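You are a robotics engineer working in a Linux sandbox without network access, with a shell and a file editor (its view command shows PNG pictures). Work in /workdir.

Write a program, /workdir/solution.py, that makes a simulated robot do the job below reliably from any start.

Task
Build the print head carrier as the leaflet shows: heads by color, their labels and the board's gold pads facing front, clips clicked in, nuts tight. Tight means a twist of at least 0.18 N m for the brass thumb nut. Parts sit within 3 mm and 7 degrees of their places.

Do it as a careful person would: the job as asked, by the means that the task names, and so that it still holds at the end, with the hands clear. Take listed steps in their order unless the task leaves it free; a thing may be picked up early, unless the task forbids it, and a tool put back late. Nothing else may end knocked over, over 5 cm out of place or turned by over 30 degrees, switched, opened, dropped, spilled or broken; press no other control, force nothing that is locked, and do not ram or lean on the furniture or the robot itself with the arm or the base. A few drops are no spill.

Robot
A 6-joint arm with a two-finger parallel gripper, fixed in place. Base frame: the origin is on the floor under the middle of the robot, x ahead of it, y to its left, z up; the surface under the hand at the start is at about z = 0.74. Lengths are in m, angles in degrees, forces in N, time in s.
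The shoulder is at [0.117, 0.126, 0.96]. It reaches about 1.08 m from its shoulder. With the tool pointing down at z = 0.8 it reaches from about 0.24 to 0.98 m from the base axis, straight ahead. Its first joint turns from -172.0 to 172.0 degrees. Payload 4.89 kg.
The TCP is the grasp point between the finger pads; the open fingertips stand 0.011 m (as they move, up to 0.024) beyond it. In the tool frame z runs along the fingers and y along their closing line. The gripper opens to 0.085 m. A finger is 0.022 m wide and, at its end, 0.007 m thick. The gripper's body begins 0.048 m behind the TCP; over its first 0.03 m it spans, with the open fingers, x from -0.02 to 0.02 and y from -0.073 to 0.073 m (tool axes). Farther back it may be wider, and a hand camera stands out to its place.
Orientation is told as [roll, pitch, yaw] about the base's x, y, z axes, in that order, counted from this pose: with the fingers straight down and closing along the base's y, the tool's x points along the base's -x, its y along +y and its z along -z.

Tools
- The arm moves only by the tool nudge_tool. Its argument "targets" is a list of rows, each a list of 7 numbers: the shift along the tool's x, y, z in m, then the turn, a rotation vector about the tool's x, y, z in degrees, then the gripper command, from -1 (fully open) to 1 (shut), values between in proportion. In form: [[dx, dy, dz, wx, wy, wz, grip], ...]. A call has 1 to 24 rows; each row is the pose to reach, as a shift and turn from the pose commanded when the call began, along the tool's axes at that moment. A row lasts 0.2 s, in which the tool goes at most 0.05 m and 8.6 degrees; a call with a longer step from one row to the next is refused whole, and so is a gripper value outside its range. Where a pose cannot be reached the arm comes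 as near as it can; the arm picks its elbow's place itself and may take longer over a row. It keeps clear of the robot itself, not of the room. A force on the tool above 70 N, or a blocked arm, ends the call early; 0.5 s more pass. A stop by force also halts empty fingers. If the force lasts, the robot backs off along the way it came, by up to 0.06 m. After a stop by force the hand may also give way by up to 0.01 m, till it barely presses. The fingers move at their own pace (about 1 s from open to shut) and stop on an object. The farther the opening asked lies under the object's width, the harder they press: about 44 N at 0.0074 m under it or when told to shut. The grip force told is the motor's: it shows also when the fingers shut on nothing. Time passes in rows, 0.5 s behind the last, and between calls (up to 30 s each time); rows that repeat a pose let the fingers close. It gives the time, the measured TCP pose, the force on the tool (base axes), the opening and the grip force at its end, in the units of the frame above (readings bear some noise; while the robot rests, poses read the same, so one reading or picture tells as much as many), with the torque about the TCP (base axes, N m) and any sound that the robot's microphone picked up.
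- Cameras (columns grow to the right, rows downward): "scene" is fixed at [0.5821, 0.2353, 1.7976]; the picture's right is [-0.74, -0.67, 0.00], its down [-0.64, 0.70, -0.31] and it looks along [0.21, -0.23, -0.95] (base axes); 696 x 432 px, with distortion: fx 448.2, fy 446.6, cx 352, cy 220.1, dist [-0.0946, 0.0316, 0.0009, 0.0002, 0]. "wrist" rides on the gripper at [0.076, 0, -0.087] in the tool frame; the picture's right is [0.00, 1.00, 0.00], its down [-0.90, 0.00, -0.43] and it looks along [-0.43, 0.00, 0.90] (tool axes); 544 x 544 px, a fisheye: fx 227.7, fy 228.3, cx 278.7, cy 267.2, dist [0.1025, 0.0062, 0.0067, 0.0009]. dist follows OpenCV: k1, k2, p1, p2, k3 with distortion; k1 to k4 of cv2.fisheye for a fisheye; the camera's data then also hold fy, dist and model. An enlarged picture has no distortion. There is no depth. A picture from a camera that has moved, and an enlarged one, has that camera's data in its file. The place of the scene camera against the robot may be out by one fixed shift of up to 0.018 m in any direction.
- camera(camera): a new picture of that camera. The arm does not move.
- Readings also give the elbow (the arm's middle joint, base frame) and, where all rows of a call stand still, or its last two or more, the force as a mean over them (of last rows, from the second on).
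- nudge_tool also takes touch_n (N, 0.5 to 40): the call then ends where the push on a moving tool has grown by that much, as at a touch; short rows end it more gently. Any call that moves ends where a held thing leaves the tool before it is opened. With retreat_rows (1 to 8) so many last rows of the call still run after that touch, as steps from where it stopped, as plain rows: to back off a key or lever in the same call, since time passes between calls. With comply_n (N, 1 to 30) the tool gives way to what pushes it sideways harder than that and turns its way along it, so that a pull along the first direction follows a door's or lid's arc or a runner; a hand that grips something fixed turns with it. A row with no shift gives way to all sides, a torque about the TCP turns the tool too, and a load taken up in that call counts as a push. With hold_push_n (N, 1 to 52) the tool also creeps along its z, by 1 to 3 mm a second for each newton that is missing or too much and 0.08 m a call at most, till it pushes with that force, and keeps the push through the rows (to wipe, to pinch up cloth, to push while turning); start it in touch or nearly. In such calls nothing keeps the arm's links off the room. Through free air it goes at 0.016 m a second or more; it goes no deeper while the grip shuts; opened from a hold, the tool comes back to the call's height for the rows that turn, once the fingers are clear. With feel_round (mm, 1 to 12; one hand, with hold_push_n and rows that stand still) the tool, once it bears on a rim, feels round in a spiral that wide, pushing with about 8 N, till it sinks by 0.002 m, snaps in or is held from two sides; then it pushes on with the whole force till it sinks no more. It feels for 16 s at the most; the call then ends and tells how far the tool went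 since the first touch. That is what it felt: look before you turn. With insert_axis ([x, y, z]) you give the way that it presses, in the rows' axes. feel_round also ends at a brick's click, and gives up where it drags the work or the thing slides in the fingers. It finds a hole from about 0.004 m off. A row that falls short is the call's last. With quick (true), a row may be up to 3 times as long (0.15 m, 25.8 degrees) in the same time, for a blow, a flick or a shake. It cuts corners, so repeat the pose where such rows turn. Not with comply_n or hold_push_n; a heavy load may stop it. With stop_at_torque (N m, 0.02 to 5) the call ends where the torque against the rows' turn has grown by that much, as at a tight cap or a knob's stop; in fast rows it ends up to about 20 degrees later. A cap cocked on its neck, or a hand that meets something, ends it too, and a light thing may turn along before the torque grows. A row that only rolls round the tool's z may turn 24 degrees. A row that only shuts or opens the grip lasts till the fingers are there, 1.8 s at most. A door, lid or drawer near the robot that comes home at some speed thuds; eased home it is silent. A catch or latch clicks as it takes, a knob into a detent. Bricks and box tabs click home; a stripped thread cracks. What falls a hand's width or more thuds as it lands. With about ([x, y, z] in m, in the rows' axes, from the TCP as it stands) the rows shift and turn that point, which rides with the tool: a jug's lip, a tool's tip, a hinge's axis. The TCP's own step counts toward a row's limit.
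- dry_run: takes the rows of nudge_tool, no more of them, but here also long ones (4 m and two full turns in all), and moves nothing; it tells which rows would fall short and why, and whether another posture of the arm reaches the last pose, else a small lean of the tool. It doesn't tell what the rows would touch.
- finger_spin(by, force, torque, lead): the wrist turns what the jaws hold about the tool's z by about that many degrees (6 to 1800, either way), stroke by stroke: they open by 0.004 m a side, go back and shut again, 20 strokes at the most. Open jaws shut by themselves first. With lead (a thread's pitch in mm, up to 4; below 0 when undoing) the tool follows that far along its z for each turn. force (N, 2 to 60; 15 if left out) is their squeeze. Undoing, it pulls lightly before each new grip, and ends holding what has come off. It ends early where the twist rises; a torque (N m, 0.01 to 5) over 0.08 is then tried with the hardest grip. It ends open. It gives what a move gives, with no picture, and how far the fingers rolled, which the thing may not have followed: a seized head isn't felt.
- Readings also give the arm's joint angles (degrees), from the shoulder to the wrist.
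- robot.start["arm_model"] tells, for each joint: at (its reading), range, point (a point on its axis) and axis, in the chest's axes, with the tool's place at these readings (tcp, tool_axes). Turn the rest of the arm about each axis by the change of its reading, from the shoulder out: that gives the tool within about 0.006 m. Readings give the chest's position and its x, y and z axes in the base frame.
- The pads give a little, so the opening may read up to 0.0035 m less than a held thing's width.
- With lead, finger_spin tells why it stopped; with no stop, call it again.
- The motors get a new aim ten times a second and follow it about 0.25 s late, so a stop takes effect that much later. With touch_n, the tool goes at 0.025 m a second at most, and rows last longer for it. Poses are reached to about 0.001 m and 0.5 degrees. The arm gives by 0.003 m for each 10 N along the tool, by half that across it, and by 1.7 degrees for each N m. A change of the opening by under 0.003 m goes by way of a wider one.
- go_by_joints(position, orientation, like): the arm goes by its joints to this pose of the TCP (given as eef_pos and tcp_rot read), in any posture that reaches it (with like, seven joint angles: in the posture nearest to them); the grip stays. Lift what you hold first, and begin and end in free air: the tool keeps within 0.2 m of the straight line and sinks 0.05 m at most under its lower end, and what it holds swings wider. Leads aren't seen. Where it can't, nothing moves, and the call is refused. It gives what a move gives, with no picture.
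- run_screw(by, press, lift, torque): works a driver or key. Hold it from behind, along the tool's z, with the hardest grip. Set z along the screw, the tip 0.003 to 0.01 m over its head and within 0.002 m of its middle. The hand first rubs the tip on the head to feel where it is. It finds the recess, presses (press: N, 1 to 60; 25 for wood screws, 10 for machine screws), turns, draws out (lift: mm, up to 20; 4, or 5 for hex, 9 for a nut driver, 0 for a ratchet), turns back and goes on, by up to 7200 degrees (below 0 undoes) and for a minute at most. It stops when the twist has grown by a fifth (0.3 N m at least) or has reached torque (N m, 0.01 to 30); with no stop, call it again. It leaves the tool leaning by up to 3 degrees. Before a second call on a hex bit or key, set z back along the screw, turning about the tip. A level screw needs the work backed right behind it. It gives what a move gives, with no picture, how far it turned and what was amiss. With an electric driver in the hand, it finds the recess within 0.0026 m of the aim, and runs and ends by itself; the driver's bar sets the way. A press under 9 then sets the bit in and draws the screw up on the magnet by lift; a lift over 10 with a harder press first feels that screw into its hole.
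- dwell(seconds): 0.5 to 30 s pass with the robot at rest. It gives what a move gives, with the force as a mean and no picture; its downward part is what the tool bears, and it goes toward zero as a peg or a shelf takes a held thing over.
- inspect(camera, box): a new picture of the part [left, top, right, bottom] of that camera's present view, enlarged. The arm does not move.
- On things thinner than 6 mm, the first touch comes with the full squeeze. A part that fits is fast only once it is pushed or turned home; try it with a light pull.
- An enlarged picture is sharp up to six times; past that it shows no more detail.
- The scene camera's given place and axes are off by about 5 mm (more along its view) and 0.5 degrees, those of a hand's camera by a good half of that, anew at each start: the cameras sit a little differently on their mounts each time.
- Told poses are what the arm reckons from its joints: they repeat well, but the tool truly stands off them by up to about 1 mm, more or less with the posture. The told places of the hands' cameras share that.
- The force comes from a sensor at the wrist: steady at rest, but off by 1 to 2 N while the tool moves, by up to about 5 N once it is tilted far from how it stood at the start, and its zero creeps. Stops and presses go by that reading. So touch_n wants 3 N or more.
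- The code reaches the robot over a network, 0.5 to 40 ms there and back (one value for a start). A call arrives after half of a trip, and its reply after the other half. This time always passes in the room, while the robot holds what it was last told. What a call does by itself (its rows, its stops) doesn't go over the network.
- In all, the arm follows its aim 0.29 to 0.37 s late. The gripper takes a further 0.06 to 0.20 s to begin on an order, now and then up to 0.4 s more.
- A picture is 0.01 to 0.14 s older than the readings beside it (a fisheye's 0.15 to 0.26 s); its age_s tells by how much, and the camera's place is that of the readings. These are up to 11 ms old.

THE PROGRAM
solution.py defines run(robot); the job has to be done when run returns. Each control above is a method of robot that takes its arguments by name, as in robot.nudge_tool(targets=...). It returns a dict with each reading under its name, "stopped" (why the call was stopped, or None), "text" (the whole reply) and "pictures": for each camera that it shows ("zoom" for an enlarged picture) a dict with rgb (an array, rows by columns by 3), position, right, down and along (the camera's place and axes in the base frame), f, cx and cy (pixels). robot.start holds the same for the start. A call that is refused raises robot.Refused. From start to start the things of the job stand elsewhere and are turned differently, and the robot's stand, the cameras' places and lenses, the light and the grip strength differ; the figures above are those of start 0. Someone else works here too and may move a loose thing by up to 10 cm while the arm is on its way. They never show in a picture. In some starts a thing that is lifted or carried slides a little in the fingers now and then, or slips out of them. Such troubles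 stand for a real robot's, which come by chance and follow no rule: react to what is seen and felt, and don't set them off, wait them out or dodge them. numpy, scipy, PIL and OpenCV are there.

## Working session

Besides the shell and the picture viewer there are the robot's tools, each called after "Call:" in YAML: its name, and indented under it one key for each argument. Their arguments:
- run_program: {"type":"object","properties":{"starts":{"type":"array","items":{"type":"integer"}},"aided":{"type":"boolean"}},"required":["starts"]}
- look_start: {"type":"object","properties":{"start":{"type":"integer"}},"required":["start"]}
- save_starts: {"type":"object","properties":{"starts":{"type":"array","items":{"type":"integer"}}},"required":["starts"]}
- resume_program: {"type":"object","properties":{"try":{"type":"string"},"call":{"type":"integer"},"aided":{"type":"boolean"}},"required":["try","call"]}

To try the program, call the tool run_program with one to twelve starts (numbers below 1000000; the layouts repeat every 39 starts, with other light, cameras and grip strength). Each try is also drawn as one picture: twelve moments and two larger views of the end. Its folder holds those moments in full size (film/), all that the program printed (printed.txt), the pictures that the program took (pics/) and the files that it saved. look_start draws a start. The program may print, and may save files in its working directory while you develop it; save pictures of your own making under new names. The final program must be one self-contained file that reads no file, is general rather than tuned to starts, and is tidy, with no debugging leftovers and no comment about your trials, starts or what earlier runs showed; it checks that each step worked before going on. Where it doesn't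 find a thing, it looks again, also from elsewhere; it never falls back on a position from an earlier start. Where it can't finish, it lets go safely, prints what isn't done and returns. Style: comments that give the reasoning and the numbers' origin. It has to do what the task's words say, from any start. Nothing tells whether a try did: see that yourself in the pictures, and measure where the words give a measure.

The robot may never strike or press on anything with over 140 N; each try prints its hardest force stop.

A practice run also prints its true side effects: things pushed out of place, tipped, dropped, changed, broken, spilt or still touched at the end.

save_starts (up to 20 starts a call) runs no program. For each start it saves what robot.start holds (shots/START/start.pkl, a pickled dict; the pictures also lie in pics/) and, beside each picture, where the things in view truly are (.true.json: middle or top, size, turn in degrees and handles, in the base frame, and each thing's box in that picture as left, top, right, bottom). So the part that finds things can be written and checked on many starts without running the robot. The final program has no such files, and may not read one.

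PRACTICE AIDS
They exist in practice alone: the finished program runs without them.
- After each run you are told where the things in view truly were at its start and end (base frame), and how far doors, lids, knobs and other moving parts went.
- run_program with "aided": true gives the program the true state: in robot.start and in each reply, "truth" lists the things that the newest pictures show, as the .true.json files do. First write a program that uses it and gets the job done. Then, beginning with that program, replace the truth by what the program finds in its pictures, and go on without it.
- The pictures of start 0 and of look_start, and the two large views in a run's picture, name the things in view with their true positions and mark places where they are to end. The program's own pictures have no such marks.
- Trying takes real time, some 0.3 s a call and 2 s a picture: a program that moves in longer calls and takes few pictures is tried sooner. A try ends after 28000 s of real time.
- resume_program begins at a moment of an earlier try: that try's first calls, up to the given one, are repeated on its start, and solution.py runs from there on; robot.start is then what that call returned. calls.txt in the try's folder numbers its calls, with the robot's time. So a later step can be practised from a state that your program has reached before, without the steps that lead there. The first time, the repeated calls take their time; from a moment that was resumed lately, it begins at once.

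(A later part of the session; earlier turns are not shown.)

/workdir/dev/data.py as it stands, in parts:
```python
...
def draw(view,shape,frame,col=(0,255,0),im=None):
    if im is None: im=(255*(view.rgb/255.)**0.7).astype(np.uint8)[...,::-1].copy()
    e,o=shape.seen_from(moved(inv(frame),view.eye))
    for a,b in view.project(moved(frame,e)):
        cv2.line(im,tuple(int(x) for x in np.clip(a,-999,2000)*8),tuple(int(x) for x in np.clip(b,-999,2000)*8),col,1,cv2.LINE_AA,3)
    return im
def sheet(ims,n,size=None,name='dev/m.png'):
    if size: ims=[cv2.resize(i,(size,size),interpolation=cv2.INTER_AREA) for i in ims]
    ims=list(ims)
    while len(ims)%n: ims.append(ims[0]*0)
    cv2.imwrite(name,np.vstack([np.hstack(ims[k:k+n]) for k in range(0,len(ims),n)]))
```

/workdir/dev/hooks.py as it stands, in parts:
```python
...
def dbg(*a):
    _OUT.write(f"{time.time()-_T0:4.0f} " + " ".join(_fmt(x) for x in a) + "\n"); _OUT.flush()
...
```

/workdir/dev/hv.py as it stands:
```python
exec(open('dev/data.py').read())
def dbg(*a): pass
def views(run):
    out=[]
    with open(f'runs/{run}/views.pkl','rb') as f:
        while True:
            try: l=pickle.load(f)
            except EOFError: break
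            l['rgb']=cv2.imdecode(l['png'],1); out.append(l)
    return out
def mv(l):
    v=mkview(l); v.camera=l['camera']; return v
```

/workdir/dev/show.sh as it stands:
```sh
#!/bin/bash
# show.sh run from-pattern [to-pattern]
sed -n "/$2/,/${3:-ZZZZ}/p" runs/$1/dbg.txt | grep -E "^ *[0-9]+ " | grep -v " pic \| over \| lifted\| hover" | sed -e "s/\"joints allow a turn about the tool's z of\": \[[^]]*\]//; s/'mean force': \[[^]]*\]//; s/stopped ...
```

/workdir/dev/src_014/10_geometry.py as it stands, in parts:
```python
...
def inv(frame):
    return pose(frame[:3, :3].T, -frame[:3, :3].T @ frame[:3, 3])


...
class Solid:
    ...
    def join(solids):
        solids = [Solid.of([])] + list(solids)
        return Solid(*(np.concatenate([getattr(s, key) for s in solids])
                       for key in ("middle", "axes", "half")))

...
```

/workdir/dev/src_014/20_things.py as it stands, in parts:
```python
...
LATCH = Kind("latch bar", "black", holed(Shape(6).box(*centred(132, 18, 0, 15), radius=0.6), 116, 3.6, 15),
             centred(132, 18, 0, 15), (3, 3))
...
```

Call:
run_program:
  starts: [0,1,2,3,4,6,9,10,11,12]
  aided: true

```text
start 0: the program ran to its end; ended at 1044 s after 414 calls; force stops 0; side effects: none; picture: runs/014_start0/film.png
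truly, at the start (base frame, m): rod bearing middle [0.614, 0.068, 0.75], turned 133.0 degrees; rod bearing middle [0.722, -0.026, 0.75], turned -28.0 degrees; oil felt middle [0.852, 0.18, 0.75], turned 103.0 degrees; bearing cover middle [0.907, 0.35, 0.749], turned 169.0 degrees; contact board middle [0.929, 0.22, 0.769], turned -107.0 degrees; brass thumb nut middle [0.739, 0.305, 0.748], turned -83.0 degrees; brass thumb nut middle [0.766, 0.204, 0.748], turned -76.0 degrees; encoder fork middle [1.027, -0.016, 0.753], turned 119.0 degrees; line sensor middle [0.969, -0.096, 0.754], turned -160.0 degrees; cable clamp middle [0.626, -0.335, 0.752], turned -62.0 degrees; belt anchor middle [0.849, -0.241, 0.751], turned 118.0 degrees; black print head middle [0.667, -0.139, 0.772], turned -155.0 degrees; cyan print head middle [0.858, -0.29, 0.772], turned -91.0 degrees; magenta print head middle [0.682, -0.303, 0.772], turned -90.0 degrees; yellow print head middle [0.892, -0.398, 0.772], turned -126.0 degrees; latch bar middle [0.976, -0.196, 0.747], turned -141.0 degrees
truly, at the end (base frame, m): bearing cover middle [0.884, -0.036, 0.793], turned -90.0 degrees; contact board middle [0.851, -0.035, 0.787], turned -90.0 degrees; brass thumb nut middle [0.883, -0.089, 0.798], turned 9.0 degrees; brass thumb nut middle [0.883, 0.019, 0.798], turned 103.0 degrees; encoder fork middle [0.851, 0.051, 0.778], turned -90.0 degrees; line sensor middle [0.807, 0.051, 0.778], turned 90.0 degrees; cable clamp middle [0.845, -0.121, 0.776], turned 90.0 degrees; belt anchor middle [0.923, -0.035, 0.775], turned -90.0 degrees; black print head middle [0.825, 0.001, 0.796], turned -90.0 degrees; cyan print head middle [0.825, -0.023, 0.796], turned -90.0 degrees; magenta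 print head middle [0.825, -0.047, 0.796], turned -90.0 degrees; yellow print head middle [0.825, -0.071, 0.796], turned -90.0 degrees; latch bar middle [0.825, -0.035, 0.836], turned -90.0 degrees; slotted block middle [0.929, 0.22, 0.749], turned -107.0 degrees; carrier leaflet middle [1.173, -0.037, 0.873], turned -89.0 degrees

start 1: the program ran to its end; ended at 1089 s after 445 calls; force stops 0; side effects: none; picture: runs/014_start1/film.png
truly, at the start (base frame, m): rod bearing middle [0.661, 0.113, 0.75], turned -130.0 degrees; rod bearing middle [0.617, 0.119, 0.75], turned -171.0 degrees; oil felt middle [0.782, 0.528, 0.75], turned -118.0 degrees; bearing cover middle [0.635, 0.314, 0.749], turned -161.0 degrees; contact board middle [0.833, 0.337, 0.769], turned -66.0 degrees; brass thumb nut middle [0.732, 0.408, 0.748], turned -81.0 degrees; brass thumb nut middle [0.891, 0.512, 0.748], turned -118.0 degrees; encoder fork middle [0.968, -0.228, 0.753], turned -107.0 degrees; line sensor middle [0.703, 0.09, 0.754], turned 135.0 degrees; cable clamp middle [0.57, 0.103, 0.752], turned -173.0 degrees; belt anchor middle [0.716, -0.302, 0.751], turned 60.0 degrees; black print head middle [0.849, -0.107, 0.772], turned -66.0 degrees; cyan print head middle [0.701, -0.076, 0.772], turned 99.0 degrees; magenta print head middle [0.799, -0.167, 0.772], turned -132.0 degrees; yellow print head middle [0.676, -0.192, 0.772], turned -131.0 degrees; latch bar middle [0.882, -0.049, 0.747], turned -174.0 degrees
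truly, at the end (base frame, m): rod bearing middle [0.833, 0.143, 0.774], turned -90.0 degrees; rod bearing middle [0.833, 0.087, 0.774], turned 90.0 degrees; oil felt middle [0.833, 0.115, 0.774], turned 90.0 degrees; bearing cover middle [0.834, 0.114, 0.793], turned 90.0 degrees; contact board middle [0.802, 0.114, 0.787], turned -90.0 degrees; brass thumb nut middle [0.833, 0.169, 0.798], turned -112.0 degrees; brass thumb nut middle [0.833, 0.061, 0.798], turned -45.0 degrees; encoder fork middle [0.801, 0.201, 0.778], turned 90.0 degrees; line sensor middle [0.757, 0.201, 0.778], turned 180.0 degrees; cable clamp middle [0.795, 0.029, 0.776], turned 90.0 degrees; belt anchor middle [0.873, 0.115, 0.775], turned 90.0 degrees; black print head middle [0.775, 0.151, 0.796], turned -90.0 degrees; cyan print head middle [0.775, 0.127, 0.796], turned -90.0 degrees; magenta print head middle [0.775, 0.103, 0.796], turned -90.0 degrees; yellow print head middle [0.775, 0.079, 0.796], turned -90.0 degrees; latch bar middle [0.775, 0.115, 0.836], turned 90.0 degrees

start 2: the program ran to its end; ended at 1083 s after 412 calls; force stops 0; side effects: none; picture: runs/014_start2/film.png
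truly, at the start (base frame, m): rod bearing middle [0.959, -0.084, 0.75], turned -17.0 degrees; rod bearing middle [0.97, 0.304, 0.75], turned 44.0 degrees; oil felt middle [0.936, 0.367, 0.75], turned -120.0 degrees; bearing cover middle [0.589, 0.345, 0.749], turned 113.0 degrees; contact board middle [0.853, 0.283, 0.769], turned -90.0 degrees; brass thumb nut middle [0.85, 0.401, 0.748], turned -53.0 degrees; brass thumb nut middle [0.788, 0.433, 0.748], turned -74.0 degrees; encoder fork middle [0.677, -0.076, 0.753], turned -139.0 degrees; line sensor middle [0.75, -0.367, 0.754], turned 105.0 degrees; cable clamp middle [0.916, -0.076, 0.752], turned 118.0 degrees; belt anchor middle [0.607, -0.164, 0.751], turned 140.0 degrees; black print head middle [0.738, -0.103, 0.772], turned -80.0 degrees; cyan print head middle [0.769, -0.197, 0.772], turned -68.0 degrees; magenta print head middle [0.849, -0.129, 0.772], turned 96.0 degrees; yellow print head middle [0.749, -0.259, 0.772], turned -88.0 degrees; latch bar middle [0.634, 0.124, 0.747], turned -152.0 degrees
truly, at the end (base frame, m): bearing cover middle [0.834, 0.064, 0.793], turned -90.0 degrees; contact board middle [0.802, 0.065, 0.787], turned -90.0 degrees; brass thumb nut middle [0.833, 0.011, 0.798], turned -33.0 degrees; brass thumb nut middle [0.833, 0.119, 0.798], turned -4.0 degrees; encoder fork middle [0.801, 0.151, 0.778], turned 90.0 degrees; line sensor middle [0.757, 0.151, 0.778], turned 90.0 degrees; cable clamp middle [0.795, -0.021, 0.776], turned -90.0 degrees; belt anchor middle [0.873, 0.065, 0.775], turned -90.0 degrees; black print head middle [0.775, 0.101, 0.796], turned -90.0 degrees; cyan print head middle [0.775, 0.077, 0.796], turned -90.0 degrees; magenta print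 head middle [0.775, 0.053, 0.796], turned -90.0 degrees; yellow print head middle [0.775, 0.029, 0.796], turned -89.0 degrees; latch bar middle [0.775, 0.065, 0.836], turned 90.0 degrees; slotted block middle [0.853, 0.283, 0.749], turned -90.0 degrees; carrier leaflet middle [1.107, 0.099, 0.873], turned -90.0 degrees

start 3: the program ran to its end; ended at 1143 s after 459 calls; force stops 0; side effects: none; picture: runs/014_start3/film.png
truly, at the start (base frame, m): rod bearing middle [0.839, 0.35, 0.75], turned -31.0 degrees; rod bearing middle [0.919, 0.428, 0.75], turned -66.0 degrees; oil felt middle [0.702, 0.088, 0.75], turned -159.0 degrees; bearing cover middle [0.642, 0.231, 0.749], turned -93.0 degrees; contact board middle [0.839, 0.229, 0.769], turned -91.0 degrees; brass thumb nut middle [0.698, 0.365, 0.748], turned -88.0 degrees; brass thumb nut middle [0.773, 0.247, 0.748], turned 150.0 degrees; encoder fork middle [0.751, 0.163, 0.753], turned -121.0 degrees; line sensor middle [0.733, -0.128, 0.754], turned 156.0 degrees; cable clamp middle [0.808, -0.385, 0.752], turned 99.0 degrees; belt anchor middle [0.894, -0.266, 0.751], turned -160.0 degrees; black print head middle [0.644, -0.06, 0.772], turned -108.0 degrees; cyan print head middle [0.678, -0.117, 0.772], turned -80.0 degrees; magenta print head middle [0.74, -0.185, 0.772], turned -99.0 degrees; yellow print head middle [0.711, -0.286, 0.772], turned -82.0 degrees; latch bar middle [0.953, -0.016, 0.747], turned 105.0 degrees
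truly, at the end (base frame, m): bearing cover middle [0.834, 0.014, 0.793], turned 90.0 degrees; contact board middle [0.802, 0.015, 0.787], turned -90.0 degrees; brass thumb nut middle [0.833, 0.069, 0.798], turned -20.0 degrees; brass thumb nut middle [0.833, -0.039, 0.798], turned 123.0 degrees; encoder fork middle [0.801, 0.101, 0.778], turned 90.0 degrees; line sensor middle [0.757, 0.101, 0.778], turned 180.0 degrees; cable clamp middle [0.795, -0.071, 0.776], turned -90.0 degrees; belt anchor middle [0.873, 0.015, 0.775], turned 90.0 degrees; black print head middle [0.775, 0.051, 0.796], turned -90.0 degrees; cyan print head middle [0.775, 0.027, 0.796], turned -90.0 degrees; magenta print head middle [0.775, 0.003, 0.796], turned -90.0 degrees; yellow print head middle [0.775, -0.021, 0.796], turned -90.0 degrees; latch bar middle [0.775, 0.015, 0.836], turned -90.0 degrees; slotted block middle [0.839, 0.229, 0.749], turned -91.0 degrees; carrier leaflet middle [1.118, 0.131, 0.873], turned -91.0 degrees
the fingers missed the oil felt

start 4: the program ran to its end; ended at 1537 s after 760 calls; force stops 0; side effects: none; picture: runs/014_start4/film.png
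truly, at the start (base frame, m): rod bearing middle [0.625, 0.493, 0.75], turned 110.0 degrees; rod bearing middle [0.741, 0.302, 0.75], turned 127.0 degrees; oil felt middle [0.8, 0.332, 0.75], turned 13.0 degrees; bearing cover middle [0.613, 0.237, 0.749], turned 73.0 degrees; contact board middle [0.909, 0.304, 0.769], turned -75.0 degrees; brass thumb nut middle [0.842, 0.346, 0.748], turned -76.0 degrees; brass thumb nut middle [0.756, 0.486, 0.748], turned -115.0 degrees; encoder fork middle [0.577, 0.079, 0.753], turned -71.0 degrees; line sensor middle [0.813, -0.044, 0.754], turned -15.0 degrees; cable clamp middle [0.699, -0.335, 0.752], turned -93.0 degrees; belt anchor middle [0.952, -0.068, 0.751], turned 134.0 degrees; black print head middle [0.64, 0.036, 0.772], turned -110.0 degrees; cyan print head middle [0.832, -0.099, 0.772], turned -69.0 degrees; magenta print head middle [0.661, -0.166, 0.772], turned -84.0 degrees; yellow print head middle [0.818, -0.23, 0.772], turned 61.0 degrees; latch bar middle [1.023, -0.238, 0.747], turned -162.0 degrees
truly, at the end (base frame, m): bearing cover middle [0.833, 0.115, 0.793], turned -90.0 degrees; contact board middle [0.802, 0.115, 0.787], turned -90.0 degrees; brass thumb nut middle [0.833, 0.061, 0.798], turned 19.0 degrees; brass thumb nut middle [0.833, 0.169, 0.798], turned -143.0 degrees; encoder fork middle [0.801, 0.201, 0.778], turned -90.0 degrees; line sensor middle [0.757, 0.201, 0.778], turned 0.0 degrees; cable clamp middle [0.795, 0.029, 0.776], turned 90.0 degrees; belt anchor middle [0.857, -0.06, 0.746], turned 32.0 degrees; black print head middle [0.775, 0.151, 0.796], turned -90.0 degrees; cyan print head middle [0.775, 0.127, 0.796], turned 90.0 degrees; magenta print head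 middle [0.775, 0.103, 0.796], turned -90.0 degrees; yellow print head middle [0.775, 0.079, 0.796], turned -90.0 degrees; latch bar middle [0.775, 0.115, 0.836], turned -90.0 degrees; slotted block middle [0.909, 0.304, 0.749], turned -75.0 degrees; carrier leaflet middle [1.119, 0.214, 0.873], turned -88.0 degrees
the fingers missed the rod bearing
the belt anchor slipped out of the fingers
the belt anchor wasn't found
the belt anchor wasn't found
the belt anchor wasn't found

start 6: the program ran to its end; ended at 1506 s after 571 calls; force stops 0; side effects: none; picture: runs/014_start6/film.png
truly, at the start (base frame, m): rod bearing middle [0.759, -0.077, 0.75], turned -151.0 degrees; rod bearing middle [0.911, 0.415, 0.75], turned -4.0 degrees; oil felt middle [0.579, 0.144, 0.75], turned -8.0 degrees; bearing cover middle [0.749, 0.29, 0.749], turned 98.0 degrees; contact board middle [0.905, 0.287, 0.769], turned -84.0 degrees; brass thumb nut middle [0.667, 0.432, 0.748], turned -104.0 degrees; brass thumb nut middle [0.754, 0.423, 0.748], turned -60.0 degrees; encoder fork middle [0.935, -0.298, 0.753], turned -150.0 degrees; line sensor middle [0.718, -0.286, 0.754], turned 143.0 degrees; cable clamp middle [0.539, 0.064, 0.752], turned -150.0 degrees; belt anchor middle [0.509, -0.11, 0.751], turned -160.0 degrees; black print head middle [0.775, -0.152, 0.772], turned -92.0 degrees; cyan print head middle [0.679, -0.157, 0.772], turned -85.0 degrees; magenta print head middle [0.792, -0.232, 0.772], turned -74.0 degrees; yellow print head middle [0.694, -0.219, 0.772], turned 156.0 degrees; latch bar middle [0.712, -0.37, 0.747], turned -51.0 degrees
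truly, at the end (base frame, m): bearing cover middle [0.784, 0.064, 0.793], turned -90.0 degrees; contact board middle [0.752, 0.064, 0.787], turned -90.0 degrees; brass thumb nut middle [0.783, 0.011, 0.798], turned 31.0 degrees; brass thumb nut middle [0.783, 0.119, 0.798], turned -113.0 degrees; encoder fork middle [0.751, 0.151, 0.778], turned -90.0 degrees; line sensor middle [0.707, 0.151, 0.778], turned 180.0 degrees; cable clamp middle [0.745, -0.021, 0.776], turned 90.0 degrees; belt anchor middle [0.823, 0.065, 0.775], turned 89.0 degrees; black print head middle [0.725, 0.101, 0.796], turned -90.0 degrees; cyan print head middle [0.725, 0.077, 0.796], turned -90.0 degrees; magenta print head middle [0.725, 0.053, 0.796], turned -90.0 degrees; yellow print head middle [0.725, 0.029, 0.796], turned -90.0 degrees; latch bar middle [0.725, 0.065, 0.836], turned 90.0 degrees; carrier leaflet middle [0.973, -0.023, 0.873], turned -102.0 degrees; slotted block middle [0.905, 0.287, 0.749], turned -84.0 degrees
the rod bearing slipped out of the fingers
the brass thumb nut slipped out of the fingers
the cyan print head slipped out of the fingers
the cyan print head slipped out of the fingers

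start 9: the program ran to its end; ended at 1150 s after 459 calls; force stops 0; side effects: none; picture: runs/014_start9/film.png
truly, at the start (base frame, m): rod bearing middle [0.986, 0.323, 0.75], turned -170.0 degrees; rod bearing middle [0.967, 0.158, 0.75], turned -111.0 degrees; oil felt middle [1.031, 0.414, 0.75], turned 108.0 degrees; bearing cover middle [0.609, 0.176, 0.749], turned 169.0 degrees; contact board middle [0.839, 0.344, 0.769], turned -64.0 degrees; brass thumb nut middle [0.656, 0.38, 0.748], turned -81.0 degrees; brass thumb nut middle [0.774, 0.456, 0.748], turned -83.0 degrees; encoder fork middle [0.849, 0.244, 0.753], turned -156.0 degrees; line sensor middle [0.743, 0.073, 0.754], turned 156.0 degrees; cable clamp middle [0.958, -0.218, 0.752], turned -21.0 degrees; belt anchor middle [0.979, 0.043, 0.751], turned -137.0 degrees; black print head middle [0.798, -0.079, 0.772], turned 25.0 degrees; cyan print head middle [0.908, -0.12, 0.772], turned -98.0 degrees; magenta print head middle [0.766, -0.208, 0.772], turned -106.0 degrees; yellow print head middle [0.822, -0.295, 0.772], turned -104.0 degrees; latch bar middle [0.609, -0.046, 0.747], turned 139.0 degrees
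truly, at the end (base frame, m): rod bearing middle [0.883, 0.036, 0.774], turned 90.0 degrees; rod bearing middle [0.883, 0.093, 0.774], turned -90.0 degrees; oil felt middle [0.883, 0.065, 0.774], turned -90.0 degrees; bearing cover middle [0.884, 0.064, 0.793], turned -90.0 degrees; contact board middle [0.851, 0.065, 0.787], turned -90.0 degrees; brass thumb nut middle [0.883, 0.119, 0.798], turned 18.0 degrees; brass thumb nut middle [0.883, 0.011, 0.798], turned 50.0 degrees; encoder fork middle [0.851, 0.151, 0.778], turned -90.0 degrees; line sensor middle [0.807, 0.151, 0.778], turned 90.0 degrees; cable clamp middle [0.845, -0.021, 0.776], turned 90.0 degrees; belt anchor middle [0.923, 0.065, 0.775], turned -90.0 degrees; black print head middle [0.825, 0.101, 0.796], turned -90.0 degrees; cyan print head middle [0.825, 0.077, 0.796], turned -90.0 degrees; magenta print head middle [0.825, 0.053, 0.796], turned -90.0 degrees; yellow print head middle [0.825, 0.029, 0.796], turned -90.0 degrees; latch bar middle [0.825, 0.065, 0.836], turned -90.0 degrees
the yellow print head slipped out of the fingers

start 10: the program ran to its end; ended at 1125 s after 471 calls; force stops 0; side effects: none; picture: runs/014_start10/film.png
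truly, at the start (base frame, m): rod bearing middle [0.604, 0.304, 0.75], turned 70.0 degrees; rod bearing middle [0.618, 0.087, 0.75], turned -84.0 degrees; oil felt middle [0.678, 0.375, 0.75], turned -18.0 degrees; bearing cover middle [0.783, 0.536, 0.749], turned 177.0 degrees; contact board middle [0.848, 0.306, 0.769], turned -117.0 degrees; brass thumb nut middle [0.647, 0.439, 0.748], turned -119.0 degrees; brass thumb nut middle [0.844, 0.484, 0.748], turned -42.0 degrees; encoder fork middle [0.788, -0.046, 0.753], turned -25.0 degrees; line sensor middle [0.737, -0.043, 0.754], turned 16.0 degrees; cable clamp middle [0.719, -0.246, 0.752], turned 106.0 degrees; belt anchor middle [0.773, -0.15, 0.751], turned -104.0 degrees; black print head middle [0.66, 0.023, 0.772], turned -121.0 degrees; cyan print head middle [0.833, -0.135, 0.772], turned 90.0 degrees; magenta print head middle [0.725, -0.1, 0.772], turned -135.0 degrees; yellow print head middle [0.626, -0.251, 0.772], turned -71.0 degrees; latch bar middle [0.868, -0.371, 0.747], turned 56.0 degrees
truly, at the end (base frame, m): bearing cover middle [0.834, 0.115, 0.793], turned -90.0 degrees; contact board middle [0.802, 0.115, 0.787], turned -90.0 degrees; brass thumb nut middle [0.833, 0.169, 0.798], turned 165.0 degrees; brass thumb nut middle [0.833, 0.061, 0.798], turned -43.0 degrees; encoder fork middle [0.801, 0.201, 0.778], turned 90.0 degrees; line sensor middle [0.757, 0.201, 0.778], turned 180.0 degrees; cable clamp middle [0.795, 0.029, 0.776], turned 90.0 degrees; belt anchor middle [0.873, 0.115, 0.775], turned 90.0 degrees; black print head middle [0.775, 0.151, 0.796], turned -90.0 degrees; cyan print head middle [0.775, 0.127, 0.796], turned -90.0 degrees; magenta print head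 middle [0.775, 0.103, 0.796], turned -90.0 degrees; yellow print head middle [0.775, 0.079, 0.796], turned -90.0 degrees; latch bar middle [0.775, 0.124, 0.845], turned -90.0 degrees; slotted block middle [0.848, 0.306, 0.749], turned -117.0 degrees; carrier leaflet middle [1.059, 0.178, 0.873], turned -86.0 degrees

start 11: the program ran to its end; ended at 1267 s after 428 calls; force stops 0; side effects: none; picture: runs/014_start11/film.png
truly, at the start (base frame, m): rod bearing middle [0.618, 0.243, 0.75], turned 17.0 degrees; rod bearing middle [0.802, 0.26, 0.75], turned -172.0 degrees; oil felt middle [0.629, 0.496, 0.75], turned 71.0 degrees; bearing cover middle [0.575, 0.161, 0.749], turned 170.0 degrees; contact board middle [0.714, 0.354, 0.769], turned -70.0 degrees; brass thumb nut middle [0.596, 0.363, 0.748], turned -103.0 degrees; brass thumb nut middle [0.81, 0.327, 0.748], turned 65.0 degrees; encoder fork middle [0.646, -0.233, 0.753], turned 44.0 degrees; line sensor middle [0.867, -0.234, 0.754], turned 164.0 degrees; cable clamp middle [0.829, -0.218, 0.752], turned 10.0 degrees; belt anchor middle [0.966, -0.139, 0.751], turned 136.0 degrees; black print head middle [0.625, 0.066, 0.772], turned -91.0 degrees; cyan print head middle [0.655, -0.079, 0.772], turned 51.0 degrees; magenta print head middle [0.786, -0.071, 0.772], turned 62.0 degrees; yellow print head middle [0.744, -0.126, 0.772], turned -69.0 degrees; latch bar middle [0.859, -0.38, 0.747], turned -49.0 degrees
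truly, at the end (base frame, m): rod bearing middle [0.783, 0.143, 0.774], turned 90.0 degrees; bearing cover middle [0.784, 0.114, 0.793], turned -90.0 degrees; contact board middle [0.751, 0.115, 0.787], turned -90.0 degrees; brass thumb nut middle [0.783, 0.169, 0.798], turned -98.0 degrees; brass thumb nut middle [0.783, 0.061, 0.798], turned -128.0 degrees; encoder fork middle [0.751, 0.201, 0.778], turned 90.0 degrees; line sensor middle [0.707, 0.201, 0.778], turned 90.0 degrees; cable clamp middle [0.745, 0.029, 0.776], turned -90.0 degrees; belt anchor middle [0.823, 0.115, 0.775], turned -90.0 degrees; black print head middle [0.725, 0.151, 0.796], turned -91.0 degrees; cyan print head middle [0.725, 0.127, 0.796], turned 90.0 degrees; magenta print head middle [0.725, 0.103, 0.796], turned -90.0 degrees; yellow print head middle [0.725, 0.079, 0.796], turned -90.0 degrees; latch bar middle [0.725, 0.115, 0.836], turned 90.0 degrees; slotted block middle [0.715, 0.354, 0.749], turned -69.0 degrees; carrier leaflet middle [1.02, 0.216, 0.873], turned -73.0 degrees

start 12: the program ran to its end; ended at 1111 s after 438 calls; force stops 0; side effects: none; picture: runs/014_start12/film.png
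truly, at the start (base frame, m): rod bearing middle [0.641, 0.359, 0.75], turned -118.0 degrees; rod bearing middle [0.692, 0.241, 0.75], turned -154.0 degrees; oil felt middle [0.968, 0.045, 0.75], turned -115.0 degrees; bearing cover middle [0.808, 0.287, 0.749], turned -102.0 degrees; contact board middle [0.954, 0.234, 0.769], turned -55.0 degrees; brass thumb nut middle [0.69, 0.443, 0.748], turned 155.0 degrees; brass thumb nut middle [0.734, 0.35, 0.748], turned -80.0 degrees; encoder fork middle [0.831, -0.163, 0.753], turned -79.0 degrees; line sensor middle [0.785, -0.24, 0.754], turned 138.0 degrees; cable clamp middle [0.96, -0.045, 0.752], turned -101.0 degrees; belt anchor middle [0.865, -0.109, 0.751], turned -154.0 degrees; black print head middle [0.778, -0.117, 0.772], turned 29.0 degrees; cyan print head middle [0.613, -0.11, 0.772], turned 30.0 degrees; magenta print head middle [0.665, -0.178, 0.772], turned -66.0 degrees; yellow print head middle [0.755, -0.298, 0.772], turned -105.0 degrees; latch bar middle [0.885, -0.35, 0.747], turned 131.0 degrees
truly, at the end (base frame, m): bearing cover middle [0.834, 0.064, 0.793], turned 90.0 degrees; contact board middle [0.802, 0.065, 0.787], turned -90.0 degrees; brass thumb nut middle [0.833, 0.011, 0.798], turned 137.0 degrees; brass thumb nut middle [0.833, 0.119, 0.798], turned 128.0 degrees; encoder fork middle [0.801, 0.151, 0.778], turned -90.0 degrees; line sensor middle [0.757, 0.151, 0.778], turned -180.0 degrees; cable clamp middle [0.795, -0.021, 0.776], turned 90.0 degrees; belt anchor middle [0.873, 0.065, 0.775], turned 90.0 degrees; black print head middle [0.775, 0.101, 0.796], turned -90.0 degrees; cyan print head middle [0.775, 0.077, 0.796], turned -90.0 degrees; magenta print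 head middle [0.775, 0.053, 0.796], turned -90.0 degrees; yellow print head middle [0.775, 0.029, 0.796], turned -90.0 degrees; latch bar middle [0.775, 0.065, 0.836], turned -90.0 degrees; slotted block middle [0.954, 0.234, 0.749], turned -55.0 degrees; carrier leaflet middle [1.12, 0.025, 0.873], turned -90.0 degrees
the rod bearing slipped out of the fingers
```

```bash
cd /workdir; for r in runs/014_*; do echo "== $r: $(tr '\n' ';' < $r/printed.txt | cut -c1-400)"; grep -A12 CRASH $r/dbg.txt | tail -5; done
```

```text
== runs/014_start0: 
== runs/014_start1: 
== runs/014_start10: 
== runs/014_start11: 
== runs/014_start12: the rod bearing slipped out of the fingers;
== runs/014_start2: 
== runs/014_start3: the fingers missed the oil felt;
== runs/014_start4: the fingers missed the rod bearing;the belt anchor slipped out of the fingers;the belt anchor wasn't found;the belt anchor wasn't found;the belt anchor wasn't found;
== runs/014_start6: the rod bearing slipped out of the fingers;the brass thumb nut slipped out of the fingers;the cyan print head slipped out of the fingers;the cyan print head slipped out of the fingers;
== runs/014_start9: the yellow print head slipped out of the fingers;
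```

```bash
cd /workdir
cp -r src /workdir/dev/src_014
for r in runs/014_*; do echo "== $r"; grep -E "=====|LOST|travel stopped|touch on way|restage|down " $r/dbg.txt | sed -e "s/stopped in row \([0-9]*\): the force on the tool changed by as much as was asked.*got/T/" | awk '/=====/{name=$3" "$4; next} /down 0 0/{next} {print name": "$0}' | cut -c1-190 | head -14; done
```

```text
== runs/014_start0
== runs/014_start1
brass thumb:  598 restage 4.00 39.60 [735. 480.39]
brass thumb:  628 set down [ 0.38 0.31 -0.26 0.07 0. 0.2 ] [ 0.5 -0.2 0.8] T
encoder fork:  959 restage 5.00 30.00 [593.18 -79.15]
encoder fork:  987 set down [ 0.37 -0.07 -0.18 -0.23 -0. 0.41] [0. 0.4 0.7] T
== runs/014_start10
brass thumb:  595 restage 2.00 39.60 [733.3 481.29]
brass thumb:  623 set down [-0.1 -0.1 -0.09 0.21 0.2 0.06] [0.6 1.8 0.4] T
belt anchor:  869 down 0 -1.3 off [-0.49 -0.64 -0.6 ] F [0. 0.2 0.2] [-0.01 -0.06 -0.01] 31.90 T snap
latch bar: 1250 down 0 -1.3 off [-0.02 -1.18 8.78] F [-0.5 -0.6 0.2] [0.06 -0.11 -0.01] 17.90 T 
latch bar: 1254 down 0 1.3 off [0.79 1.29 8.78] F [-0.3 -0.5 -0.5] [0.04 -0.06 -0.02] 17.90 T 
latch bar: 1258 down 1.5 0 off [1.63 0.19 8.68] F [-0.7 -0.5 -0.5] [0.03 -0.14 -0.01] 17.90 T 
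latch bar: 1263 down -1.5 0 off [-0.72 -0.12 8.77] F [-0.1 -0.3 -0.7] [0.03 -0.05 -0.02] 17.90 T 
latch bar: 1267 down 1.5 -1.5 off [ 1.28 -1.36 8.77] F [-0.7 -0.3 -0.3] [0.04 -0.11 -0.03] 17.90 T 
latch bar: 1272 down -1.5 1.5 off [-1.31 1.35 8.87] F [-0.8 -0.5 -0.5] [0.08 -0.16 -0.03] 17.90 T 
latch bar: 1276 down 1.5 1.5 off [1.28 1.07 8.77] F [-0.4 -1.1 0. ] [0.14 -0.07 0.00] 17.90 T 
latch bar: 1281 down -1.5 -1.5 off [-1.42 -0.75 8.87] F [-0.5 -0.5 0. ] [0.09 -0.08 -0.03] 17.90 T 
latch bar: 1287 down 0 -2.8 off [ 0.28 -2.76 8.77] F [-0.7 -0.8 0.2] [0.11 -0.11 -0.02] 17.90 T 
latch bar: 1293 down 0 2.8 off [-0.21 2.64 8.67] F [-0.6 -0.7 -0.3] [0.10 -0.13 -0.01] 17.90 T 
latch bar: 1297 down 3 0 off [3.13 0.17 8.78] F [-0.4 -0.7 -0.4] [0.07 -0.12 -0.01] 17.90 T 
== runs/014_start11
belt anchor:  997 down 0 -1.3 off [ 0. -1.32 6.57] F [0.3 0.5 1.4] [-0.12 0.00 0.03] 12.00 T 
belt anchor: 1002 down 0 1.3 off [0.4 1.58 6.57] F [ 0.1 -0.1 1. ] [-0.02 0.00 0.03] 12.00 T 
belt anchor: 1006 down 1.5 0 off [1.2 0.68 6.77] F [0.3 0. 1.2] [-0.05 0.00 0.03] 12.00 T 
belt anchor: 1011 down -1.5 0 off [-1.7 -0.12 -1.23] F [0.5 0.3 1.1] [0.02 0.03 0.02] 12.00 T snap
== runs/014_start12
rod bearing:  301 travel stopped stopped in row 14: the held thing left the tool; the commanded pose is now the measured one [709.13 45.87 892.89]
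rod bearing:  302 LOST rod bearing [709.33 48.27 892.69] thud
== runs/014_start2
== runs/014_start3
rod bearing:  315 restage 5.00 32.00 [804.81 344.29]
rod bearing:  343 set down [ 0.25 -0.09 -0.04 -0.01 -0.1 -0.03] [ 0.3 -0.9 0.2] T
line sensor:  902 restage 8.00 21.00 [ 593.55 -215.23]
line sensor:  925 set down [ 0.24 0.08 0.41 -0. -0.1 -0.13] [-0.5 -0.3 0.7] T
== runs/014_start4
belt anchor:  928 travel stopped stopped in row 16: the held thing left the tool; the commanded pose is now the measured one [856.24 -37.51 892.22]
belt anchor:  929 LOST belt anchor [856.34 -37.71 893.02] thud
== runs/014_start6
rod bearing:  157 travel stopped stopped in row 9: the held thing left the tool; the commanded pose is now the measured one [739.21 -54.24 894.87]
rod bearing:  158 LOST rod bearing [739.41 -54.24 894.77] 
oil felt:  249 down 0 -1.3 off [-0.2 -0.34 -1.21] F [3.7 0. 5.7] [0.02 0.08 0.01] 20.10 None 
rod bearing:  337 down 0 -1.3 off [ 0.54 -1.64 10.37] F [ 0.7 0. -0.3] [0.03 0.07 0.00] 20.10 T 
rod bearing:  342 down 0 1.3 off [-0.46 0.76 9.37] F [ 0. -0.1 0. ] [0.09 0.02 0.02] 20.10 T 
rod bearing:  347 down 1.5 0 off [ 1.78 0.43 10.37] F [ 0.3 -0.3 0.1] [0.06 -0.01 0.02] 20.10 T 
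rod bearing:  353 down -1.5 0 off [-1.22 0.16 1.17] F [ 0.3 -0.4 0.1] [0.06 0.05 0.02] 20.10 T 
brass thumb:  437 travel stopped stopped in row 9: the held thing left the tool; the commanded pose is now the measured one [625.39 130.71 889.29]
brass thumb:  438 LOST brass thumb nut [625.39 131.11 889.09] thud
encoder fork: 1203 restage 8.00 36.00 [ 578.57 -234.58]
encoder fork: 1235 set down [-0.21 -0.42 -1.13 -0.02 0.2 0.1 ] [-0.4 0.2 0.5] T
cyan print: 1418 LOST cyan print head [ 678.26 -156.8 927.8 ] snap
cyan print: 1476 travel stopped stopped in row 6: the held thing left the tool; the commanded pose is now the measured one [605.26 37.31 927.6 ]
cyan print: 1477 LOST cyan print head [605.36 37.21 927.6 ] snapthud
== runs/014_start9
oil felt:  263 restage 11.00 28.00 [749.02 254.28]
oil felt:  292 set down [ 0.29 0.19 -0.09 0.1 0. 0. ] [-1.5 -0.7 -2.3] T
yellow print: 1240 travel stopped stopped in row 7: the held thing left the tool; the commanded pose is now the measured one [824.83 -54.04 927.87]
yellow print: 1241 LOST yellow print head [824.83 -54.44 927.77] snapthud
```

```bash
cd /workdir && cat > dev/tab.py <<'EOF'
import re,glob,sys,numpy as np
np.set_printoptions(precision=2,suppress=True,linewidth=200)
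num=lambda s:np.array([float(x) for x in re.findall(r'-?\d+\.?\d*',s)])
rows={}
for r in sorted(glob.glob(f'runs/{sys.argv[1]}_*')):
    name=None;A=None
    for l in open(r+'/dbg.txt'):
        l=l[5:].strip()
        if l.startswith('====='): name=' '.join(l.split()[1:-1])
        elif l.startswith('in hand A'): A=num(l); rows.setdefault(('A',name),[]).append(A)
        elif l.startswith('in hand B'):
            B=num(l); 
            if abs(B[0]-A[0])>0.6 or B[6]<0.8 or abs(B[4]-A[4])>0.4: print(r[9:],name,'A',A[[0,2,4,6]],A[[7,9,11,13]],'B',B[[0,2,4,6]],B[[7,9,11,13]])
        elif l.startswith('down 0 0'): rows.setdefault(('down',name),[]).append(num(l)[2:5])
        elif l.startswith('pushed'): rows.setdefault(('pushed',name),[]).append(np.r_[num(l)[:3],'snap' in l])
for k,v in sorted(rows.items()):
    v=np.array(v)
    if k[0]=='A': v=v[:,[0,1,6,7,9,11,13]]
    print(k,len(v),'med',np.median(v,0),'sd',v.std(0))
EOF
python3 dev/tab.py 014
```

```text
start0 brass thumb nut A [-1.95 -0.03 -0.01  0.91] [-2.4   0.65 -2.44  0.92] B [-1.32  0.04  0.05  0.92] [-1.47 -0.48 -1.78  0.83]
start0 belt anchor A [ 0.88  0.02 -0.01  0.32] [-1.11  1.38  4.09  0.38] B [-1.82 -0.16  0.01  0.98] [-0.9  -2.78  2.68  1.  ]
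start1 bearing cover A [-0.91  0.01  0.04  0.98] [-0.95  0.01  0.08  0.98] B [-0.26 -0.3  -0.15  0.97] [-0.23 -0.41 -0.11  0.97]
start10 belt anchor A [-1.94 -0.27  0.13  0.78] [-0.74 -2.55  4.62  1.  ] B [-1.92 -0.3   0.15  0.58] [-1.38 -1.34  3.27  1.  ]
start10 latch bar A [-0.44 -0.05  0.05  0.89] [-1.79 -1.24 -2.45  0.87] B [ 0.68 -0.06  0.06  0.96] [0.15 0.   1.   0.95]
start11 bearing cover A [-0.46 -0.18 -0.1   0.98] [-0.44 -0.32 -0.05  0.98] B [ 0.27 -0.46 -0.05  0.98] [ 0.31 -0.9   0.12  0.96]
start11 belt anchor A [-1.55  0.18  0.02  1.  ] [-5.41  5.22  5.76  1.  ] B [0.49 0.13 0.02 0.77] [-5.31  5.57  4.16  1.  ]
start12 bearing cover A [-0.49 -0.1  -0.19  0.94] [-0.31  0.11 -0.56  0.96] B [ 0.29 -0.41 -0.28  1.  ] [ 0.35 -0.53 -0.37  1.  ]
start12 cable clamp A [-1.67 -0.08  0.01  1.  ] [-1.92  0.11  0.84  1.  ] B [-0.59  0.24 -0.04  1.  ] [-2.79  3.11  2.67  1.  ]
start12 black print head A [-0.8  -0.02  0.14  1.  ] [-0.89  0.08  0.23  1.  ] B [ 0.73  0.25 -0.05  0.5 ] [-0.8   3.84  0.04  1.  ]
start3 bearing cover A [-0.67 -0.08 -0.53  0.93] [-0.83  0.51 -1.16  1.  ] B [-0.23 -0.53 -0.11  0.95] [-0.16 -0.88 -0.08  0.97]
start3 brass thumb nut A [-1.56 -0.07 -0.03  1.  ] [-0.65 -0.96 -1.29  0.92] B [-0.95  0.08  0.07  0.92] [-1.79  0.52 -2.44  1.  ]
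start4 rod bearing A [-1.43 -0.19  0.11  1.  ] [-0.53 -1.41  1.33  1.  ] B [-0.53  0.2  -0.08  1.  ] [-1.91  1.7   2.12  1.  ]
start4 cable clamp A [-1.42 -0.02 -0.02  1.  ] [-1.15 -0.29 -0.58  1.  ] B [ 0.69  0.34 -0.23  0.93] [-1.92  3.81  1.76  1.  ]
start4 latch bar A [ 0.13  0.25 -0.22  0.92] [ 1.43 -2.52 -2.64  0.99] B [-1.26  0.35 -0.38  0.76] [ 0.01 -0.61 -3.89  1.  ]
start6 rod bearing A [-1.13 -0.21  0.09  0.99] [ 0.43 -1.94 -1.55  0.99] B [ 0.74  0.23 -0.02  1.  ] [-0.7   2.26  1.82  1.  ]
start9 rod bearing A [-0.41 -0.08  0.05  1.  ] [ 0.15 -1.08  1.04  1.  ] B [ 1.59  0.32 -0.07  1.  ] [0.35 1.75 1.85 1.  ]
start9 belt anchor A [-0.98 -0.13 -0.01  0.9 ] [-4.57  5.36  4.14  0.95] B [-0.11 -0.03  0.01  1.  ] [-0.83  0.09  3.31  0.97]
('A', 'bearing cover') 10 med [-0.43 -0.03  0.95 -0.82  0.01 -0.46  0.98] sd [0.26 0.12 0.03 0.32 0.33 0.37 0.03]
('A', 'belt anchor') 10 med [-0.97 -0.03  0.93 -1.64  0.97  4.12  1.  ] sd [0.8  0.13 0.2  2.27 3.14 3.53 0.18]
('A', 'black print head') 10 med [-1.04 -0.01  1.   -1.01 -0.1   0.16  1.  ] sd [0.29 0.09 0.   0.24 0.19 0.17 0.  ]
('A', 'brass thumb nut') 23 med [-1.05  0.03  0.94 -0.68 -0.96 -0.64  0.92] sd [0.44 0.19 0.1  1.46 1.64 1.58 0.1 ]
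('A', 'cable clamp') 10 med [-1.13  0.01  1.   -1.61  0.35  1.19  1.  ] sd [0.35 0.12 0.01 0.56 0.64 0.8  0.01]
('A', 'contact board') 10 med [-0.43 -0.04  0.96 -0.2  -1.62  1.06  0.95] sd [0.6  0.2  0.03 0.8  0.64 0.42 0.05]
('A', 'cyan print head') 12 med [-0.31  0.03  1.   -0.08 -0.55  0.08  1.  ] sd [0.34 0.08 0.   0.45 0.34 0.15 0.  ]
('A', 'encoder fork') 12 med [-1.    0.02  1.   -1.33  0.32  1.29  1.  ] sd [0.41 0.09 0.07 0.97 0.87 0.69 0.01]
('A', 'latch bar') 10 med [-0.39 -0.08  0.99 -0.53 -0.59 -0.26  0.99] sd [0.29 0.09 0.04 0.78 0.94 1.4  0.05]
('A', 'line sensor') 11 med [-0.53  0.    1.   -1.1   0.49  1.8   1.  ] sd [0.64 0.09 0.12 0.92 0.58 0.8  0.09]
('A', 'magenta print head') 10 med [-0.22  0.05  1.   -0.06 -0.46  0.2   1.  ] sd [0.52 0.07 0.   0.54 0.36 0.26 0.  ]
('A', 'oil felt') 11 med [-0.68  0.03  0.99 -0.9   0.2   0.5   0.99] sd [0.54 0.08 0.02 0.7  0.9  0.86 0.02]
('A', 'rod bearing') 23 med [-0.85  0.01  1.   -0.69 -0.61  1.25  1.  ] sd [0.31 0.1  0.01 0.64 0.74 0.86 0.01]
('A', 'yellow print head') 11 med [-0.3   0.05  1.   -0.26 -0.66  0.03  1.  ] sd [0.44 0.09 0.01 0.62 0.25 0.22 0.  ]
('down', 'bearing cover') 10 med [0.13 0.36 0.54] sd [0.18 0.33 0.45]
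('down', 'belt anchor') 9 med [ 0.55 -0.06 -0.43] sd [0.32 0.22 2.81]
('down', 'black print head') 10 med [ 0.15 -0.17 -0.2 ] sd [0.62 0.23 0.92]
('down', 'brass thumb nut') 20 med [0.32 0.04 5.89] sd [0.49 0.25 0.23]
('down', 'cable clamp') 10 med [ 0.42 -0.09 -0.57] sd [0.65 0.24 1.62]
('down', 'contact board') 10 med [ 0.08 -0.34 -0.72] sd [0.22 0.3  0.27]
('down', 'cyan print head') 10 med [ 0.46 -0.01 -0.18] sd [0.24 0.15 0.34]
('down', 'encoder fork') 10 med [-0.77 -0.03 -0.74] sd [0.67 0.31 0.22]
('down', 'latch bar') 10 med [ 0.3  -0.17 -0.31] sd [0.28 0.28 2.8 ]
('down', 'line sensor') 10 med [ 0.04  0.22 -0.68] sd [0.64 0.43 0.21]
('down', 'magenta print head') 10 med [ 0.54  0.11 -0.39] sd [0.3  0.22 0.41]
('down', 'oil felt') 10 med [ 0.04  0.11 -0.85] sd [0.17 0.15 2.24]
('down', 'rod bearing') 20 med [ 0.04  0.12 -0.78] sd [0.36 0.23 2.01]
('down', 'yellow print head') 10 med [ 0.41 -0.07 -0.39] sd [0.32 0.22 1.62]
('pushed', 'bearing cover') 10 med [0.09 0.61 0.53 0.  ] sd [0.17 0.31 0.47 0.  ]
('pushed', 'belt anchor') 9 med [ 0.55 -0.02 -0.67  1.  ] sd [0.75 0.24 0.93 0.  ]
('pushed', 'black print head') 10 med [ 0.14 -0.12 -0.85  1.  ] sd [0.67 0.17 1.09 0.  ]
('pushed', 'cable clamp') 10 med [ 0.4  -0.04 -0.57  1.  ] sd [0.63 0.21 1.62 0.  ]
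('pushed', 'contact board') 10 med [-0.02 -0.14 -0.73  0.  ] sd [0.22 0.33 0.23 0.  ]
('pushed', 'cyan print head') 10 med [ 0.4  -0.02 -1.06  1.  ] sd [0.27 0.16 0.25 0.4 ]
('pushed', 'encoder fork') 10 med [-0.77 -0.03 -0.74  1.  ] sd [0.66 0.31 0.21 0.  ]
('pushed', 'latch bar') 10 med [ 0.3  -0.2  -0.32  1.  ] sd [0.87 0.23 2.82 0.3 ]
('pushed', 'line sensor') 10 med [ 0.07  0.27 -0.67  1.  ] sd [0.65 0.44 0.22 0.  ]
('pushed', 'magenta print head') 10 med [ 0.58  0.12 -0.69  1.  ] sd [0.36 0.22 0.32 0.  ]
('pushed', 'oil felt') 10 med [ 0.09  0.25 -0.96  0.  ] sd [0.14 0.31 0.3  0.  ]
('pushed', 'rod bearing') 20 med [ 0.04  0.3  -0.81  0.  ] sd [0.43 0.23 0.82 0.  ]
('pushed', 'yellow print head') 10 med [ 0.39 -0.06 -0.52  1.  ] sd [0.33 0.19 1.69 0.  ]
```

```bash
cd /workdir && for r in 4 11; do dev/show.sh 014_start$r "===== cyan" "===== mag" | cut -c1-150; done; dev/show.sh 014_start10 "===== latch" "down 0 -1.3"| cut -c1-150; grep -h "marks" runs/014_*/dbg.txt | cut -c6- | tr '\n' ' ' | sed 's/marks//g'; cat > dev/t5.py <<'EOF'
exec(open('dev/hv.py').read())
def g(v): return cv2.resize((255*(v.rgb/255.)**0.7).astype(np.uint8)[...,::-1].copy(),(544,544))
ims=[]
for r in ('4','11'):
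    ims+=[g(mv(l)) for l in views('014_start'+r) if l['tag']=='look cyan print head'][-1:]
for l in views('014_start10'):
    v=mv(l)
    if l['tag']=='look latch bar': ims.append(g(v))
    if l.get('kind')=='latch bar':
        if l['tag']=='check': ims.append(cv2.resize(draw(v,LATCH.shape,l['frame']),(544,544)))
        if l['tag'] in 'AB': ims.append(cv2.resize(draw(v,LATCH.shape,v.camera@inv(l['mount'])@l['held']),(544,544)))
sheet(ims,3)
EOF
python3 dev/t5.py
```

```text
1822 ===== cyan print head 1367.60
1826 examine cyan print head [[0.88 [ 0.48 1.07 0. -179.95 0. ]]]
1826 marks [-41.10 -56.55]
1826 direct 0.00 58.00
1831 check 0.98 [-0.11 0.96 0. 0. 0. -0.08]
1837 gripped 44.00 44.00 32.80 [-0.14 0.06 -0.45 0.1 0. 0.15]
1839 in hand A [-0.1 0.18 -0.07 -0.02 0.14 0.07] 1.00 broad [-0.13 0.18 -0.04 -0.03 0.19 0.05] 1.00
1851 in hand B [ 0.02 0.16 -0.18 0.04 0.22 0.15] 1.00 broad [ 0.06 0.16 -0.25 0.03 0.23 0.09] 1.00
1858 seat [-0.04 -0.48 0.13] 0.93 
1867 down 0 0 off [ 0.28 -0.01 -0.05] F [-0.4 1.4 8.1] [-0.18 0.06 0.02] 44.00 None 
1869 pushed off [ 0.28 0.06 -0.65] F [-1.5 1.9 13.9] [-0.23 0.18 -0.01] 44.00 None 
1874 ===== magenta print head 1413.10
1230 ===== cyan print head 1092.90
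1234 examine cyan print head [[0.90 [-0.11 -0.38 0. -0.13 0. ]]]
1234 marks [-50.44 -30.07]
1234 direct 0.00 58.00
1240 bias [-0.19 -0.4 -0.09] [-0.13 -0.62 -0.28]
1240 check 0.96 [ 0.25 -0.08 0. 0. 0. -0.26]
1245 gripped 44.00 44.00 23.30 [-0.04 0. -0.46 0.1 -0. -0.03]
1247 in hand A [-0.63 0.05 -0.36 -0.13 0.27 0.01] 1.00 broad [-0.51 0.03 -0.53 -0.13 0.25 0.01] 1.00
1253 in hand B [-0.54 0.18 -0.43 -0.05 0.28 0.13] 1.00 broad [-0.36 0.19 -0.67 -0.04 0.23 0.09] 1.00
1260 seat [-0.02 -0.03 0.11] 0.93 
1269 down 0 0 off [ 0.43 0.31 -0.27] F [ 2.4 -0.4 7.9] [-0.02 -0.09 0.03] 44.00 None 
1271 pushed off [ 0.31 0.26 -0.67] F [ 1.2 -0.4 13.6] [-0.01 -0.01 0.04] 44.00 None 
1276 ===== magenta print head 1137.40
1212 ===== latch bar 1032.00
1216 bias [-0.2 0.59 -0.3 ] [-0.08 0.62 -0.25]
1216 examine latch bar [[0.70 [3.95 8.12 0.5 0.21 0. ]]]
1216 direct 1.60 32.00
1221 check 0.70 [-0.26 0.14 0. 0. 0. 0.03]
1226 gripped 18.00 17.90 40.10 [-0.08 -0.1 -0.12 -0.11 -0.1 0.1 ]
1229 in hand A [-0.44 -0.07 -0.05 0. 0.05 -0.14] 0.89 broad [-1.79 -0.14 -1.24 -0.02 -2.45 0.11] 0.87
1238 in hand B [ 0.68 -0.08 -0.06 0. 0.06 -0.12] 0.96 broad [ 0.15 -0.09 0. 0.01 1. -0.12] 0.95
1243 seat [ 0.02 -0.52 0.18] 0.98 
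1246 down 0 0 off [-0.22 0.49 8.78] F [-0.1 -0.4 -0.1] [0.12 -0.06 -0.01] 17.90 TOUCH9 
1250 down 0 -1.3 off [-0.02 -1.18 8.78] F [-0.5 -0.6 0.2] [0.06 -0.11 -0.01] 17.90 TOUCH7 
 [2.36 -0.69]  [0.66 -3.14]  [-27.75 22.43]  [-21.74 69.61]  [-30.53 -16.38]  [-37.94 -16.44]  [-26.42 61.57]  [8.71 -3.27]  [7.29 -4.58]  [-32.98 11.72]  [-48.52 39.54]  [43.41 -48.49]  [-19.20 50.81]  [-19.27 59.05]  [6.82 2.64]  [-0.10 -2.84]  [-28.65 44.92]  [-21.81 67.05]  [-11.15 -28.35]  [-21.67 59.51]  [-36.33 -13.79]  [4.16 -2.68]  [2.10 -4.73]  [-30.54 13.94]  [-30.39 -17.53]  [-50.44 -30.07]  [-18.72 -34.58]  [-42.13 25.50]  [4.29 -3.01]  [3.44 -3.16]  [2.32 -3.10]  [-39.35 3.96]  [-15.47 -34.17]  [-11.65 -30.92]  [-29.01 0.00]  [-35.20 -4.94]  [1.70 -3.07]  [0.72 -4.68]  [-28.81 22.19]  [-32.35 -18.09]  [-44.99 32.64]  [8.59 -27.13]  [-39.70 -2.67]  [3.33 -2.64]  [5.70 -0.96]  [3.08 -0.05]  [-27.72 36.62]  [-22.13 72.05]  [-24.04 -18.04]  [-46.91 13.36]  [-45.49 32.73]  [6.46 -1.58]  [4.97 0.38]  [4.61 -2.84]  [-28.23 26.31]  [-26.94 80.39]  [-41.10 -56.55]  [-44.83 23.76]  [-10.83 -37.06]  [0.39 -2.91]  [6.81 0.29]  [7.81 2.99]  [-32.02 24.34]  [-21.03 65.57]  [-34.62 -12.71]  [0.00 51.13]  [-21.02 68.12]  [-35.38 -19.99]  [112.52 -38.93]  [5.81 -2.16]  [8.66 -3.29]  [-25.92 27.26]  [1.12 -44.34]  [-44.17 -7.28]  [-32.67 -15.55]  [-34.50 -12.41]  [-40.60 103.44] 
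```

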